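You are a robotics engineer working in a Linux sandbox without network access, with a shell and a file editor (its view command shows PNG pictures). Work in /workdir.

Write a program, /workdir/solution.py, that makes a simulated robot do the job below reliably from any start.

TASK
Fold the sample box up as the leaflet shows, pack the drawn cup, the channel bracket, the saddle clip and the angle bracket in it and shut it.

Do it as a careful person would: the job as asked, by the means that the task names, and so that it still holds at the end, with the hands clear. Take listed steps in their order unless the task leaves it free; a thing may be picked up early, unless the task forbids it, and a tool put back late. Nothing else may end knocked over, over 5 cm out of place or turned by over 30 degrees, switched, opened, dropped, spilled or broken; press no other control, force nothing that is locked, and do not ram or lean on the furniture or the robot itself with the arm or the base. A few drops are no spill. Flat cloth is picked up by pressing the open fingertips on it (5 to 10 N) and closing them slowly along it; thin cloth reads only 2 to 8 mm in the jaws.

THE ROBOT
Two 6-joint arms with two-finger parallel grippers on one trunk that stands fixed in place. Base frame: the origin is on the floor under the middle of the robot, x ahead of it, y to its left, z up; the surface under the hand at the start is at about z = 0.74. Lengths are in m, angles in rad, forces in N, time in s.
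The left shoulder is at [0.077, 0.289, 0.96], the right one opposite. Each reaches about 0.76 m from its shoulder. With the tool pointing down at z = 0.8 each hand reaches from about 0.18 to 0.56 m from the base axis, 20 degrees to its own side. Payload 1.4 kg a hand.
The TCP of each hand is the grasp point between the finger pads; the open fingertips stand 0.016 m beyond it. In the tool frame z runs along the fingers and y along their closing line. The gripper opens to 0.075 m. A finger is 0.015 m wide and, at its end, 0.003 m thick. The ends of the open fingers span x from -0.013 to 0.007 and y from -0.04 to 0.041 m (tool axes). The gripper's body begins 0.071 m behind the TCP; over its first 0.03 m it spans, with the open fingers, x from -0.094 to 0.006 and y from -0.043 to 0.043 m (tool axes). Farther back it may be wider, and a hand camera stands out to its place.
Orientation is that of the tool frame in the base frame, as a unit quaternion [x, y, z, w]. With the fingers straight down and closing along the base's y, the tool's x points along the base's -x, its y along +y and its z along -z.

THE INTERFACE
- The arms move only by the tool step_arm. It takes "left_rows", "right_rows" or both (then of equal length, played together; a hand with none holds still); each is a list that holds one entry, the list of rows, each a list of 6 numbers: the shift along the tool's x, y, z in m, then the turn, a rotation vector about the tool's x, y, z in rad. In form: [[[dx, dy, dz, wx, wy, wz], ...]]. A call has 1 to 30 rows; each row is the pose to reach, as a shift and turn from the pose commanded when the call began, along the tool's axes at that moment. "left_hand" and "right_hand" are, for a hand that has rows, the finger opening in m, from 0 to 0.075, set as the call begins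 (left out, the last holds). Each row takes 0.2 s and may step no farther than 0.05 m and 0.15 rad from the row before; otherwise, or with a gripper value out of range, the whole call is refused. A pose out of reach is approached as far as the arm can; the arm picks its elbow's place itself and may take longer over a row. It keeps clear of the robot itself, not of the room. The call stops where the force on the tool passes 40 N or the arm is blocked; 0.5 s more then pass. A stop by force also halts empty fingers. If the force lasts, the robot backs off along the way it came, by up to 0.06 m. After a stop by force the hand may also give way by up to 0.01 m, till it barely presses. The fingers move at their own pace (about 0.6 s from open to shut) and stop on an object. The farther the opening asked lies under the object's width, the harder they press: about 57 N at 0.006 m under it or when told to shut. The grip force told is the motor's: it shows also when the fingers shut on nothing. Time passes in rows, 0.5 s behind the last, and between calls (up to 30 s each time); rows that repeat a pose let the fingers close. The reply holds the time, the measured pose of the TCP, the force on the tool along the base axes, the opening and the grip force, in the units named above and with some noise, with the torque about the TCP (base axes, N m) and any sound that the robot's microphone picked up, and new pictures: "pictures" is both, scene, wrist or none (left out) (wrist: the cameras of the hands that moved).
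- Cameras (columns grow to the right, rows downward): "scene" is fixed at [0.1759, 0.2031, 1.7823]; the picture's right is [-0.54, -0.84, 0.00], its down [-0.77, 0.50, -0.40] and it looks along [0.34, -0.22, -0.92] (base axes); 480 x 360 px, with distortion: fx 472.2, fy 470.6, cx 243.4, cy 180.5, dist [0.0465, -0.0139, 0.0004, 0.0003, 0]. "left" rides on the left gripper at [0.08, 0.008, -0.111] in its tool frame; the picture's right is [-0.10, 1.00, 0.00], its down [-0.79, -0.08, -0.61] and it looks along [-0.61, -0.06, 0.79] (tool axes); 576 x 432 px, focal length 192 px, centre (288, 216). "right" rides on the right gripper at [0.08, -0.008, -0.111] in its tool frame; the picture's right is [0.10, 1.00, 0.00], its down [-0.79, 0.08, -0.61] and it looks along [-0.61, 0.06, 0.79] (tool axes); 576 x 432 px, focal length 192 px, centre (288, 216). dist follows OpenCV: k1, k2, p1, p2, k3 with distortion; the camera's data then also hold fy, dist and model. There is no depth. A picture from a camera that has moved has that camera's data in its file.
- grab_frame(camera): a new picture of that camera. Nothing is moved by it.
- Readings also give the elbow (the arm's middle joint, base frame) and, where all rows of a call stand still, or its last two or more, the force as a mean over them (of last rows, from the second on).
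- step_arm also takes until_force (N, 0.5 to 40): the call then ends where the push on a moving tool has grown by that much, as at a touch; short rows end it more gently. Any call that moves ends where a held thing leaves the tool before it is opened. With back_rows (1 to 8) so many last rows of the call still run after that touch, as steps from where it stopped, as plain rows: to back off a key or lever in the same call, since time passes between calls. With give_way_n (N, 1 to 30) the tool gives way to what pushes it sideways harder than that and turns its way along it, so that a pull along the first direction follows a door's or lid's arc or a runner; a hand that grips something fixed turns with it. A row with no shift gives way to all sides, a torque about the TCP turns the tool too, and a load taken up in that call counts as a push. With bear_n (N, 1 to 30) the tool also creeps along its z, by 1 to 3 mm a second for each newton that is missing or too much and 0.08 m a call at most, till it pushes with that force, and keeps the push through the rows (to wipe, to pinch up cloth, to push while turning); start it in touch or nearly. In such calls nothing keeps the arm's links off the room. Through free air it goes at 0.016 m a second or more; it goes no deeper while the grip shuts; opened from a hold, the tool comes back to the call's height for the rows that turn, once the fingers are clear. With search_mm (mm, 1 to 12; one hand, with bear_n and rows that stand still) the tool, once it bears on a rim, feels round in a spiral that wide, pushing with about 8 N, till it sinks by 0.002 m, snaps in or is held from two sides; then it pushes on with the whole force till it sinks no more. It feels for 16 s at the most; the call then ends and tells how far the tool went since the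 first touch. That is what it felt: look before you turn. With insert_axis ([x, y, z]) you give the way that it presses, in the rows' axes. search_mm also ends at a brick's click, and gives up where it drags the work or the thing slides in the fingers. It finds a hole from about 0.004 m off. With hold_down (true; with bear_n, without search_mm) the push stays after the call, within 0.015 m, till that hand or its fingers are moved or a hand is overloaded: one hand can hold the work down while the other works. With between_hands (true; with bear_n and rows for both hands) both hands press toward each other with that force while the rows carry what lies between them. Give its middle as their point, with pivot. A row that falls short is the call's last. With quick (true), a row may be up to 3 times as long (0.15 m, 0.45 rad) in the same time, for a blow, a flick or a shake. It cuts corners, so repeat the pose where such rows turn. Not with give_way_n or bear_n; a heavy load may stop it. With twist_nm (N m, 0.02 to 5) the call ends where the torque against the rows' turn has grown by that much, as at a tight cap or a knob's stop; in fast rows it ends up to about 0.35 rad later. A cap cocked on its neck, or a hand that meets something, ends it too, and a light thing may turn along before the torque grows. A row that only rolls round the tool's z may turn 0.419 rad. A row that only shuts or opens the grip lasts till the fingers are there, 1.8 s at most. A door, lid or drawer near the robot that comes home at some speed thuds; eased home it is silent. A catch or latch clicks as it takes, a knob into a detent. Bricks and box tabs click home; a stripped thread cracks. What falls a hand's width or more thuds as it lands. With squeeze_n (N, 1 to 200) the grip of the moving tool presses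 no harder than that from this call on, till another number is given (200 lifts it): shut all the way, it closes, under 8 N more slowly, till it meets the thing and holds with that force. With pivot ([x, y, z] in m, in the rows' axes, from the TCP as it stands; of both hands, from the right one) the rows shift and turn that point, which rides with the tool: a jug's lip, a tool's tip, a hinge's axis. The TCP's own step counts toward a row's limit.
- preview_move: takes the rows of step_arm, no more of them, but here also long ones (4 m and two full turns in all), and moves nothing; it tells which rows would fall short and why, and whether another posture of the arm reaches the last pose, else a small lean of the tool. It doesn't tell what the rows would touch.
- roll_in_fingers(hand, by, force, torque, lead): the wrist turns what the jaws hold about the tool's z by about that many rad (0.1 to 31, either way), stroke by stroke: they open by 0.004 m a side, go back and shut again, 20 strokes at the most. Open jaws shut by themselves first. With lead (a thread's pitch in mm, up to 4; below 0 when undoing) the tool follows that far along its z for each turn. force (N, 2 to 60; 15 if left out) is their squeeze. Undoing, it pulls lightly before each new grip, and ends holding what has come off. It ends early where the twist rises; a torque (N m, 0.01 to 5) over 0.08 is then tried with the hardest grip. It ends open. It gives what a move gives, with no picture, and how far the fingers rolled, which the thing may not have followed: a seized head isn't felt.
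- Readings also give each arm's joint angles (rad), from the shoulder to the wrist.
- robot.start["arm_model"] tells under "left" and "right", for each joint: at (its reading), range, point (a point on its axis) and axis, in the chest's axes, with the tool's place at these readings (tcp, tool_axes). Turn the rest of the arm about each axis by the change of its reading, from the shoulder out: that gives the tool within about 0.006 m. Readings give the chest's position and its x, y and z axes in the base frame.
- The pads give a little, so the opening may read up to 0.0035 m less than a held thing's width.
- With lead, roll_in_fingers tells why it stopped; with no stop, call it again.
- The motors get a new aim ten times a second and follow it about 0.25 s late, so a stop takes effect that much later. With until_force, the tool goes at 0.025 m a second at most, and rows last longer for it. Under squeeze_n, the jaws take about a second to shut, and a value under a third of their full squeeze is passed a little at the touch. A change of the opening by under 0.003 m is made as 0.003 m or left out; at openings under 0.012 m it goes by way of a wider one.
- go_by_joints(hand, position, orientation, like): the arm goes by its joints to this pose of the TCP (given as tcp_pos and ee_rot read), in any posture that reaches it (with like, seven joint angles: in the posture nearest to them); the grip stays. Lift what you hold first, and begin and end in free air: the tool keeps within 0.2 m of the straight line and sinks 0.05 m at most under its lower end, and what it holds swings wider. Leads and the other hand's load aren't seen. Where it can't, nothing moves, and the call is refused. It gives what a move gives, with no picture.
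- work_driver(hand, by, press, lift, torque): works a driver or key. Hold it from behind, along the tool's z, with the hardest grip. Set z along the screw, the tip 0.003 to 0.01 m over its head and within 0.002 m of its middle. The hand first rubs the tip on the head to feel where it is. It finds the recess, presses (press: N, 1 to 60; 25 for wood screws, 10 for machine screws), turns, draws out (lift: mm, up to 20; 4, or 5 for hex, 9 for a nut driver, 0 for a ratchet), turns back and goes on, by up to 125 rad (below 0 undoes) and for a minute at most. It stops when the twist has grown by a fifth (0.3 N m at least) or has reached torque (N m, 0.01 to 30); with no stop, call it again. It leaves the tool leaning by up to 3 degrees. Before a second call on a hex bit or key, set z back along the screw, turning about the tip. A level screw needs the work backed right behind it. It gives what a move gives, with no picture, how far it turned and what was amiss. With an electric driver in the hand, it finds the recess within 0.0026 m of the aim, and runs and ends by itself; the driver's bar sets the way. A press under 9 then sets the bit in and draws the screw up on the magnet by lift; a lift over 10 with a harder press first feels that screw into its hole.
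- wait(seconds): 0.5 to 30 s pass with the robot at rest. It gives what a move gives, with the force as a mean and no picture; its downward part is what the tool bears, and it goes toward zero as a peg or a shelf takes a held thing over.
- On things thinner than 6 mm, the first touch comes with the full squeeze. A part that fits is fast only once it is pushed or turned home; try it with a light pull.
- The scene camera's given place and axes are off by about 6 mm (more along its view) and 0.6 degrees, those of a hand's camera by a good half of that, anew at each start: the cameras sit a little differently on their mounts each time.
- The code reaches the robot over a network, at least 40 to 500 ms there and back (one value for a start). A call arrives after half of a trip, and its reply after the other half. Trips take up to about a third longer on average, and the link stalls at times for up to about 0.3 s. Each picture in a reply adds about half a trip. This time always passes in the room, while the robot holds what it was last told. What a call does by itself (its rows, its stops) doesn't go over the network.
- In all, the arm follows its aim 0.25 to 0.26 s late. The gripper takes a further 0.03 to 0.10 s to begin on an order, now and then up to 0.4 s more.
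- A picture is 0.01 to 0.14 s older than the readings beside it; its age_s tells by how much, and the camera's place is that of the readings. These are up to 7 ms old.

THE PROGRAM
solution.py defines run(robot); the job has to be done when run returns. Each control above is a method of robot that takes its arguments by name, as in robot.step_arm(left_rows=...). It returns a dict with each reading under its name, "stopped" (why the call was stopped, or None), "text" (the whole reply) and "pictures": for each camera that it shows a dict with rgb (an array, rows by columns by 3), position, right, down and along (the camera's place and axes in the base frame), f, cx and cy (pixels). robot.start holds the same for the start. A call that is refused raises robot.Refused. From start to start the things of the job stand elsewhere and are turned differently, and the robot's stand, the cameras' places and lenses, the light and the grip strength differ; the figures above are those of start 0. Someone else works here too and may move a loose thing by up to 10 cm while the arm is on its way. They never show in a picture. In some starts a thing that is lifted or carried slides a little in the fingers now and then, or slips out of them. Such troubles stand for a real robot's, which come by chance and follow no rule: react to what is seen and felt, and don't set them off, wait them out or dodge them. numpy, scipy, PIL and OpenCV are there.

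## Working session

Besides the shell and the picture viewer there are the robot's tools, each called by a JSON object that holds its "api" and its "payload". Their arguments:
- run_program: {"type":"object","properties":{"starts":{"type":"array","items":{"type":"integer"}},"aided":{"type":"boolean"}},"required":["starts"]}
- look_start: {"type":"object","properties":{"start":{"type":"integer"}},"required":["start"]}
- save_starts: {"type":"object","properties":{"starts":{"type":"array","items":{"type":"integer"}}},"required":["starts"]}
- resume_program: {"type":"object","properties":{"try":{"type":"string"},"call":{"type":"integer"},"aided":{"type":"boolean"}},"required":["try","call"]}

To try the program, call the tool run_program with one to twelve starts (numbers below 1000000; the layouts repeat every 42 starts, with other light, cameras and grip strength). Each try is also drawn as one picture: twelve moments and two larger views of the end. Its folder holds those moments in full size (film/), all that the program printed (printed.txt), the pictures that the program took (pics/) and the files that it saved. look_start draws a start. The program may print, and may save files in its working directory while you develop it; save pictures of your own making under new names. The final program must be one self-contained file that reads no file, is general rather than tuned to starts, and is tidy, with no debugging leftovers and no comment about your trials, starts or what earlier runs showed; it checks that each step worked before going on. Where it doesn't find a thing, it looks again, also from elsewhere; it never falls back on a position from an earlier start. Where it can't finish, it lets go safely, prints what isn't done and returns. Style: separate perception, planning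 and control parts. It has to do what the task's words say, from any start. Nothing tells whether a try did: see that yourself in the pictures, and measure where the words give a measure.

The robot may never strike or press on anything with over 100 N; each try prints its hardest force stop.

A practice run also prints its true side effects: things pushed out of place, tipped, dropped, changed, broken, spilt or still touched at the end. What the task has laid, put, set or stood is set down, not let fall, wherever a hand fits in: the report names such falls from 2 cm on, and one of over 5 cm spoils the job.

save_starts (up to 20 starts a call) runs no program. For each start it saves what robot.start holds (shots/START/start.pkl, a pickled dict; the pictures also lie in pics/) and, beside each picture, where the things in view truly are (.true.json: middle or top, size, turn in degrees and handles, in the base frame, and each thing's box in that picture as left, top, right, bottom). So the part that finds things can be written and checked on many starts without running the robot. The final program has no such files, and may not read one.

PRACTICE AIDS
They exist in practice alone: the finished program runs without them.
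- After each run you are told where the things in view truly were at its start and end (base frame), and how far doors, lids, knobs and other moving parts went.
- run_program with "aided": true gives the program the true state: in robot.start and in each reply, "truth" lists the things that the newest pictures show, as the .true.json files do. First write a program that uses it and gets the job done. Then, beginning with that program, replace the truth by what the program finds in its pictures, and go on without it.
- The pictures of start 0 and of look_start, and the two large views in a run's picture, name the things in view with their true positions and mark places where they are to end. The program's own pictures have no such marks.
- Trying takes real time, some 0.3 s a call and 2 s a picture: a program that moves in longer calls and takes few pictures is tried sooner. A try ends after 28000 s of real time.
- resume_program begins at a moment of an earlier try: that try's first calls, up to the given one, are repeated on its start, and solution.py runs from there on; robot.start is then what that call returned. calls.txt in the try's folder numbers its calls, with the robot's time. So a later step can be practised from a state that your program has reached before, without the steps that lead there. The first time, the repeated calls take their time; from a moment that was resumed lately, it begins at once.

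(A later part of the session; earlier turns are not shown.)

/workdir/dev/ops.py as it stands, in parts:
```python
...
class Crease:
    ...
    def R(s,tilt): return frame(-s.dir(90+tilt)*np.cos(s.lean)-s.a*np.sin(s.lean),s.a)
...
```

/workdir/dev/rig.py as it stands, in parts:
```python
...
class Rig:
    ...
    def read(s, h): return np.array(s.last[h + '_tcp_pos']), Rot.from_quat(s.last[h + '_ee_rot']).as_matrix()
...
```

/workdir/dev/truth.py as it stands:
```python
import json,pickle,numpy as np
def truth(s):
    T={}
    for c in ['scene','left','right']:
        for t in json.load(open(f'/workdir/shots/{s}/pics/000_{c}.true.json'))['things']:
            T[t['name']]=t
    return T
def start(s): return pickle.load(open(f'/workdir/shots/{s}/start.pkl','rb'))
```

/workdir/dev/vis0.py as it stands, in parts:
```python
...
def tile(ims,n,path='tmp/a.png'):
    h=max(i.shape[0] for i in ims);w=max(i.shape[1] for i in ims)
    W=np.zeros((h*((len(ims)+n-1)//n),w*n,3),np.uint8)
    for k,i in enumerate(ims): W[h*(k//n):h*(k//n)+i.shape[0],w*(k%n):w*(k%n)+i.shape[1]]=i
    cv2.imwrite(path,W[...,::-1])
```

```bash
cd /workdir; ls runs | tail -50 | tr '\n' ' '; ls shots/40 shots/40/pics; cat shots/40/pics/000_scene.true.json | head -c 2500; du -sh runs; df -h /workdir | tail -1
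```

```text
004_start0 005_start0 006_start21 007_start40 008_start40 009_start40 009_start9 010_start40 011_start40 012_start40 013_start40 014_start40 015_start40 016_start40 017_start40 018_start40 019_start40 020_start40 021_start40 022_start40 023_start40 024_start40 025_start40 026_start40 027_start40 028_start40 029_start40 030_start40 031_start40 032_start40 033_start40 034_start40 035_start40 036_start40 037_start40 038_start40 039_start40 040_start40 041_start40 042_start40 043_start40 044_start40 045_start40 shots/40:
pics
start.pkl

shots/40/pics:
000_left.json
000_left.png
000_left.true.json
000_right.json
000_right.png
000_right.true.json
000_scene.json
000_scene.png
000_scene.true.json
{"time_s": 0.0, "things": [{"name": "sample box", "centre": [0.407, -0.031, 0.741], "size": [0.173, 0.163, 0.003], "yaw": -6.0, "tilt": 0, "foot_top_z": [0.74, 0.743], "box": [231, 161, 271, 212]}, {"name": "drawn cup", "centre": [0.383, -0.358, 0.749], "size": [0.04, 0.04, 0.018], "yaw": 87.0, "tilt": 0, "foot_top_z": [0.74, 0.758]}, {"name": "sample box inside", "top": [0.407, -0.029, 0.743], "size": [0.146, 0.126], "yaw": -6.0}, {"name": "channel bracket", "centre": [0.32, -0.323, 0.749], "size": [0.03, 0.046, 0.018], "yaw": 113.0, "tilt": 0, "foot_top_z": [0.74, 0.758], "box": [314, 155, 331, 171]}, {"name": "saddle clip", "centre": [0.374, 0.359, 0.749], "size": [0.052, 0.024, 0.018], "yaw": -81.0, "tilt": 0, "foot_top_z": [0.74, 0.758], "box": [126, 261, 144, 279]}, {"name": "angle bracket", "centre": [0.492, 0.403, 0.749], "size": [0.036, 0.032, 0.018], "yaw": 139.0, "tilt": 0, "foot_top_z": [0.74, 0.758], "box": [97, 238, 110, 252]}, {"name": "sample box left front ear", "centre": [0.284, -0.126, 0.741], "handles": [[0.292, -0.149, 0.741]], "moves": "turns", "axis":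 [-0.99, 0.11, 0.0], "pivot": [0.286, -0.096, 0.741], "now": -0.0, "shut_open": [90.0, 0.0], "box": [271, 194, 292, 215]}, {"name": "sample box front wall", "centre": [0.395, -0.137, 0.741], "moves": "turns", "axis": [-0.99, 0.11, 0.0], "pivot": [0.398, -0.112, 0.741], "now": -0.0, "shut_open": [90.0, 0.0], "box": [257, 165, 284, 201]}, {"name": "sample box left side", "centre": [0.295, -0.019, 0.741], "moves": "turns", "axis": [0.11, 0.99, 0.0], "pivot": [0.321, -0.021, 0.741], "now": 0.0, "shut_open": [90.0, 0.0], "box": [232, 202, 278, 238]}, {"name": "sample box wall top", "centre": [0.392, -0.166, 0.741], "moves": "turns", "axis": [-0.99, 0.11, 0.0], "pivot": [0.393, -0.162, 0.741], "now": -0.0, "shut_open": [90.0, 0.0], "box": [273, 176, 285, 193]}, {"name": "sample box inner wall", "centre": [0.389, -0.194, 0.741], "handles": [[0.388, -0.211, 0.741]], "moves": "turns", "axis": [-0.99, 0.11, 0.0], "pivot": [0.392, -0.169, 0.741], "now": -0.0, "shut_open": [90.0, 0.0], "box": [275, 170, 298, 192]}, {"name": "sample box left back ear", "centre": [0.307, 0.087, 0.741], "handles": [[0.319, 0.108, 0.741]], "moves": "turns", "axis": [0.99, -0.11, 0.0], "pivot": [0.303, 0.059, 0.741], "now": 0.0, "shut_open": [90.0, 0.0], "box": [218, 234, 231, 245]}, {"name": "sample box left lid wing", "centre": [0.328, 0.191, 0.741], "handles": [[0.314, 0.205, 0.741]], "moves": "turns", "axis": [0.11, 1.3G	runs
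/dev/vda        252G  2.8G   79G   4% /
```

```bash
cd /workdir; cat > tmp/v.py <<'E'
exec(open('dev/base.py').read());exec(open('dev/truth.py').read());exec(open('dev/model.py').read());exec(open('dev/vis0.py').read())
ims=[]
for n in (0,13,26):
    s=start(n)
    for c in ('scene','left','right'): 
        im=s['pictures'][c]['rgb']; ims.append(cv2.resize(im,(512,384),interpolation=cv2.INTER_AREA))
tile(ims,3)
print({k:(v if k!='rgb' else v.shape) for k,v in s['pictures']['left'].items()})
print({k:(v if k!='rgb' else v.shape) for k,v in s['pictures']['scene'].items()})
E
python3 tmp/v.py
```

```text
{'position': array([0.2429, 0.5375, 1.0637]), 'right': array([0.0929, 0.9954, 0.0215]), 'down': array([ 0.7862, -0.0865,  0.6118]), 'along': array([ 0.6108, -0.0399, -0.7907]), 'f': 192.5, 'cx': 288.0, 'cy': 216.0, 'age_s': 0.015, 'rgb': (432, 576, 3)}
{'position': array([ 0.227 , -0.2262,  1.852 ]), 'right': array([ 0.8007, -0.5991,  0.    ]), 'down': array([-0.571 , -0.7631, -0.3027]), 'along': array([ 0.1813,  0.2424, -0.9531]), 'f': 414.9, 'cx': 243.4, 'cy': 180.5, 'fy': 413.5, 'dist': array([ 0.0465, -0.0139,  0.0004,  0.0003,  0.    ]), 'model': 'radial', 'age_s': 0.085, 'rgb': (360, 480, 3)}
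```

View /workdir/tmp/a.png

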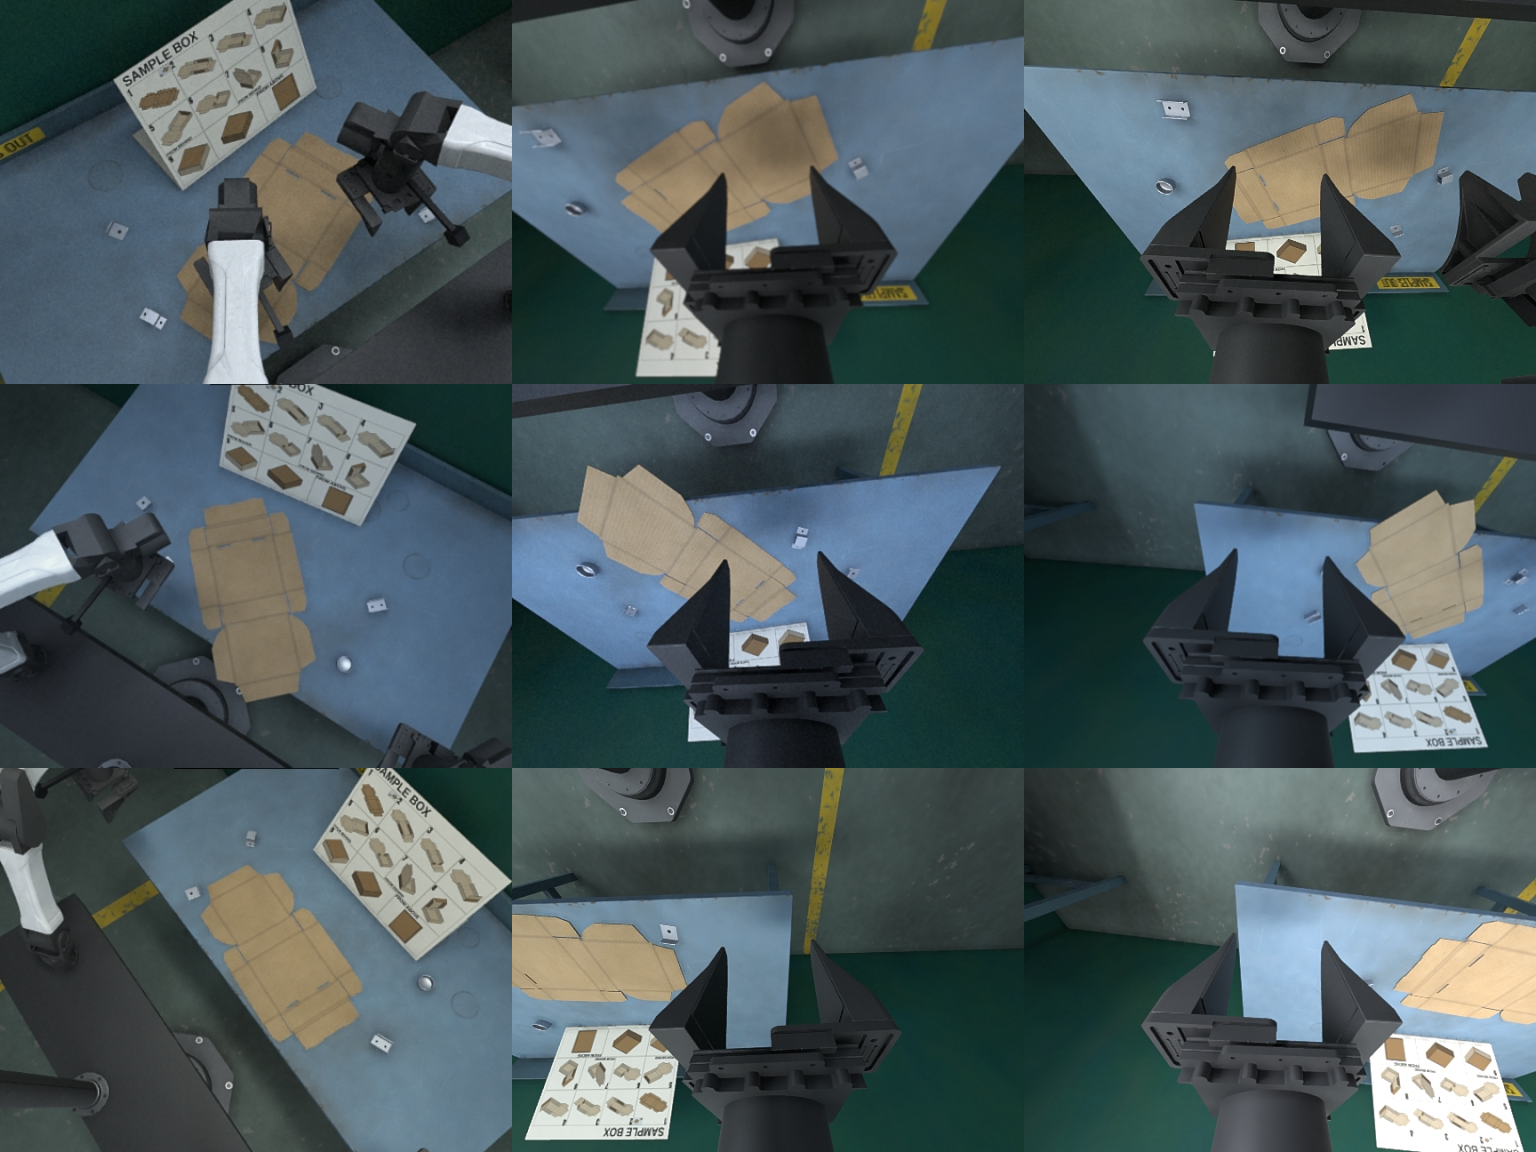

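```bash
cd /workdir; python3 - <<'E'
import pickle,numpy as np,cv2
exec(open('dev/base.py').read());exec(open('dev/model.py').read());exec(open('dev/vis0.py').read())
ims=[]
for run,fr in (('028',(0.12,0.3,0.55,0.75,0.99)),('029',(0.3,)),('038',(0.1,0.5)),('045',(0.99,))):
    log,_=pickle.load(open(f'runs/{run}_start40/log.pkl','rb'))
    P=[r['pictures'][c]['rgb'] for n,k,r in log[1:] for c in ('right','left') if c in (r.get('pictures') or {})]
    for f in fr: ims.append(P[int(f*len(P))][:330,38:538])
tile(ims,3)
E
```

```text
(no output)
```

View /workdir/tmp/a.png

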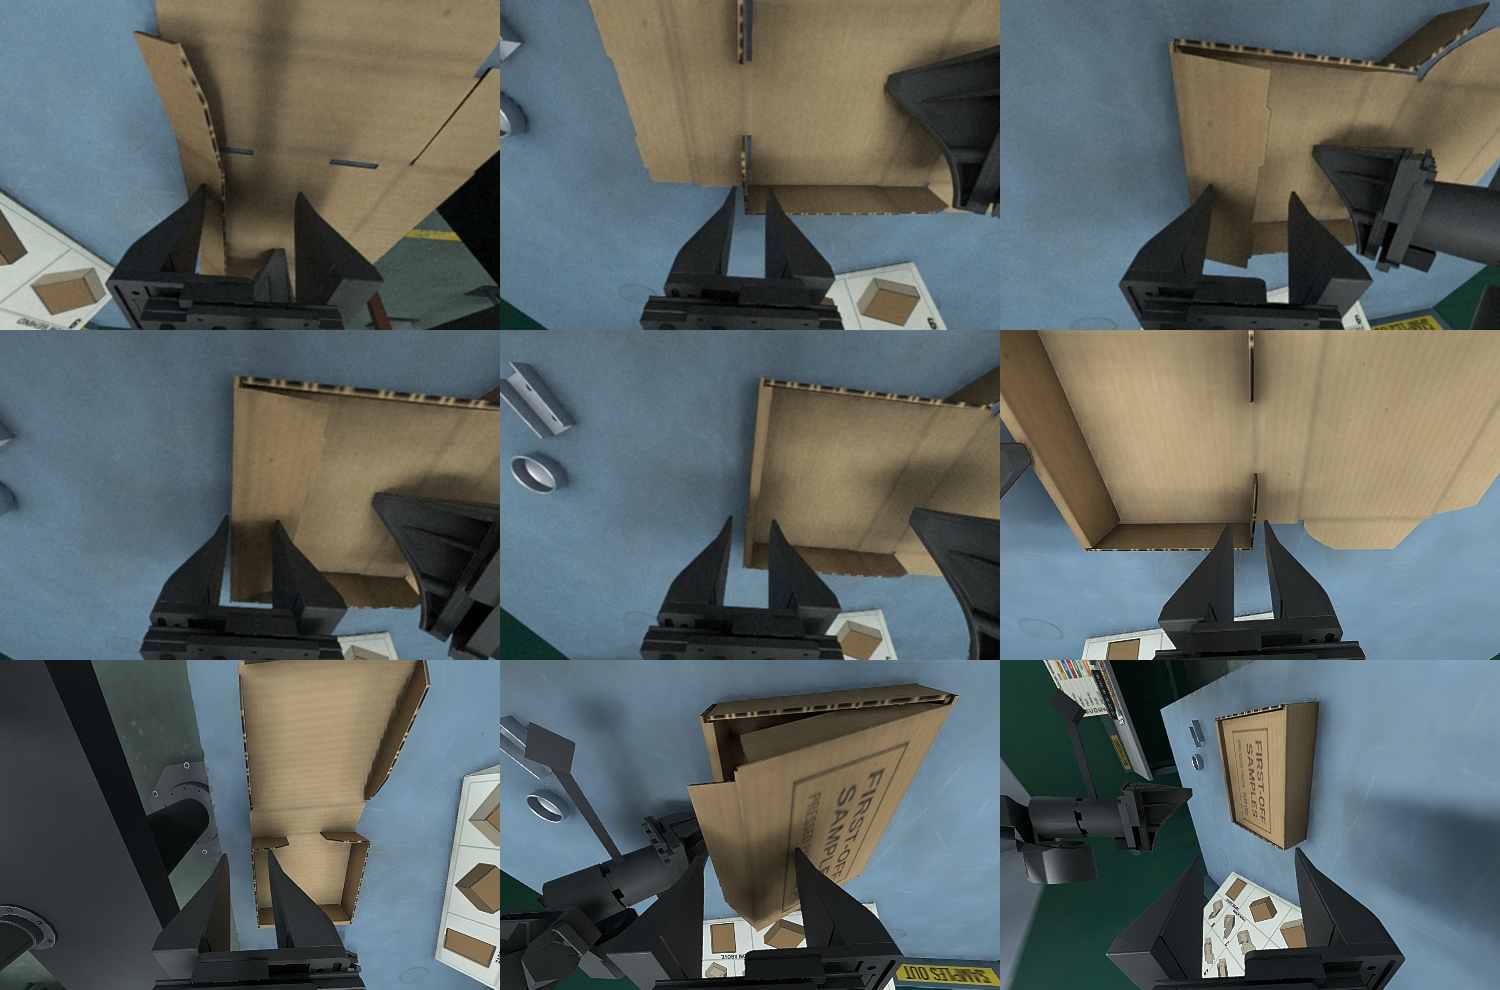

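```bash
cd /workdir; cat > tmp/v.py <<'E'
exec(open('dev/base.py').read());exec(open('dev/truth.py').read())
rows=[]
for n in range(42):
    s=start(n)
    for c in ('scene','left','right'):
        im=cv2.GaussianBlur(s['pictures'][c]['rgb'].astype(np.float32),(0,0),1).reshape(-1,3); R,G,B=im.T
        k=(R-B)/(R+B+10); g=(G-(R+B)/2)/(R+G+B+15)
        card=(k>0.12)&(R>G)&(k<0.5)&(R>60); tab=(k<-0.1)&(B>G)&(B>60)
        if card.sum()<1500 or tab.sum()<1500: continue
        rows.append([np.median(k[card]),*np.percentile(k[card],[5,95]),np.median(g[card]),np.median(R[card]),np.median(k[tab]),*np.percentile(k[tab],[5,95]),np.median(g[tab]),np.median(B[tab])])
rows=np.array(rows);print(len(rows));print(np.percentile(rows,[0,10,50,90,100],axis=0).round(2))
import glob,collections,re
C=collections.Counter()
for f in glob.glob('runs/*/log.pkl'):
    try: L=pickle.load(open(f,'rb'))
    except Exception: continue
    L=L[0] if isinstance(L,tuple) else L
    for e in L[1:]:
        try: r=e[2]
        except Exception: continue
        for l in r['text'].split('\n'):
            if not l.startswith(('left','right','chest','clock')): C[re.sub(r'[\d.]+','#',l)[:230]]+=1
        if r['stopped']: C['STOP '+re.sub(r'[\d.]+','#',r['stopped'])[:200]]+=1
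for k,v in C.most_common(22): print(v,k)
E
python3 tmp/v.py
```

```text
125
[[  0.12   0.12   0.14   0.   101.04  -0.24  -0.27  -0.18  -0.01  86.42]
 [  0.14   0.13   0.2    0.01 123.54  -0.2   -0.23  -0.14   0.   115.07]
 [  0.19   0.15   0.31   0.01 152.4   -0.17  -0.19  -0.12   0.01 140.77]
 [  0.23   0.17   0.42   0.02 185.23  -0.13  -0.15  -0.1    0.01 164.71]
 [  0.36   0.19   0.46   0.09 242.75  -0.1   -0.11  -0.1    0.03 209.74]]
276 stops so far: #
8 stops so far: #, the hardest at # N
6 taken
2 the left forearm leant on something, up to # N
1 stopped in row # (left hand): the arm was blocked (arm near the other arm); the commanded pose is now the measured one
1 STOP stopped in row # (left hand): the arm was blocked (arm near the other arm); the commanded pose is now the measured one
1 stopped in row # (left hand): the arm was blocked; the commanded pose is now the measured one
1 STOP stopped in row # (left hand): the arm was blocked; the commanded pose is now the measured one
1 heard: click, click
1 stopped in row # (right hand): the arm was blocked; the commanded pose is now the measured one
1 STOP stopped in row # (right hand): the arm was blocked; the commanded pose is now the measured one
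1 stopped in row # (right hand): the arm was blocked (hand on something outside); the commanded pose is now the measured one
1 STOP stopped in row # (right hand): the arm was blocked (hand on something outside); the commanded pose is now the measured one
1 stopped in row # (right hand): the force on the tool passed its limit at # N (the readings are from after the stop); the commanded pose is now the measured one
1 STOP stopped in row # (right hand): the force on the tool passed its limit at # N (the readings are from after the stop); the commanded pose is now the measured one
```

```bash
cd /workdir; cat > tmp/v.py <<'E'
exec(open('dev/base.py').read());exec(open('dev/truth.py').read());exec(open('dev/model.py').read());exec(open('dev/vis0.py').read())
rows=[];ims=[]
for n in range(42):
    s=start(n)
    for c in ('scene','left','right'):
        im=cv2.GaussianBlur(s['pictures'][c]['rgb'].astype(np.float32),(0,0),1); R,G,B=im.transpose(2,0,1)+8
        u=np.log(R/B); g=np.log(G*G/R/B)/2
        ut=np.median(u[(u<-0.12)&(B>G)&(B>70)]); m=(u>ut+0.55)&(u<ut+1.2)&(R>G)&(R>70)
        if m.sum()<300: continue
        uc=np.median(u[m]); t=(abs(u-ut)<0.15)&(B>70)
        rows.append([ut,uc,uc-ut,np.median(g[t]),np.median(g[m]),np.median(g[m])-np.median(g[t])])
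        if n in (2,5,11,17) :
            h=(u-ut)/(uc-ut); gg=g-np.median(g[t])-h*(np.median(g[m])-np.median(g[t]))
            o=np.dstack([np.clip((h-.5)*2,0,1),np.clip(abs(gg)*8,0,1),np.clip((.5-h)*2,0,1)])
            ims.append(cv2.resize((o*255).astype('uint8'),(400,300),interpolation=cv2.INTER_AREA))
rows=np.array(rows);print(len(rows));print(np.percentile(rows,[0,10,50,90,100],axis=0).round(2))
tile(ims,3)
E
python3 tmp/v.py
```

```text
126
[[-0.47  0.21  0.6  -0.01  0.04 -0.02]
 [-0.39  0.29  0.67  0.02  0.04  0.02]
 [-0.32  0.38  0.69  0.03  0.06  0.03]
 [-0.24  0.49  0.72  0.05  0.07  0.03]
 [-0.16  0.74  0.96  0.1   0.33  0.27]]
```

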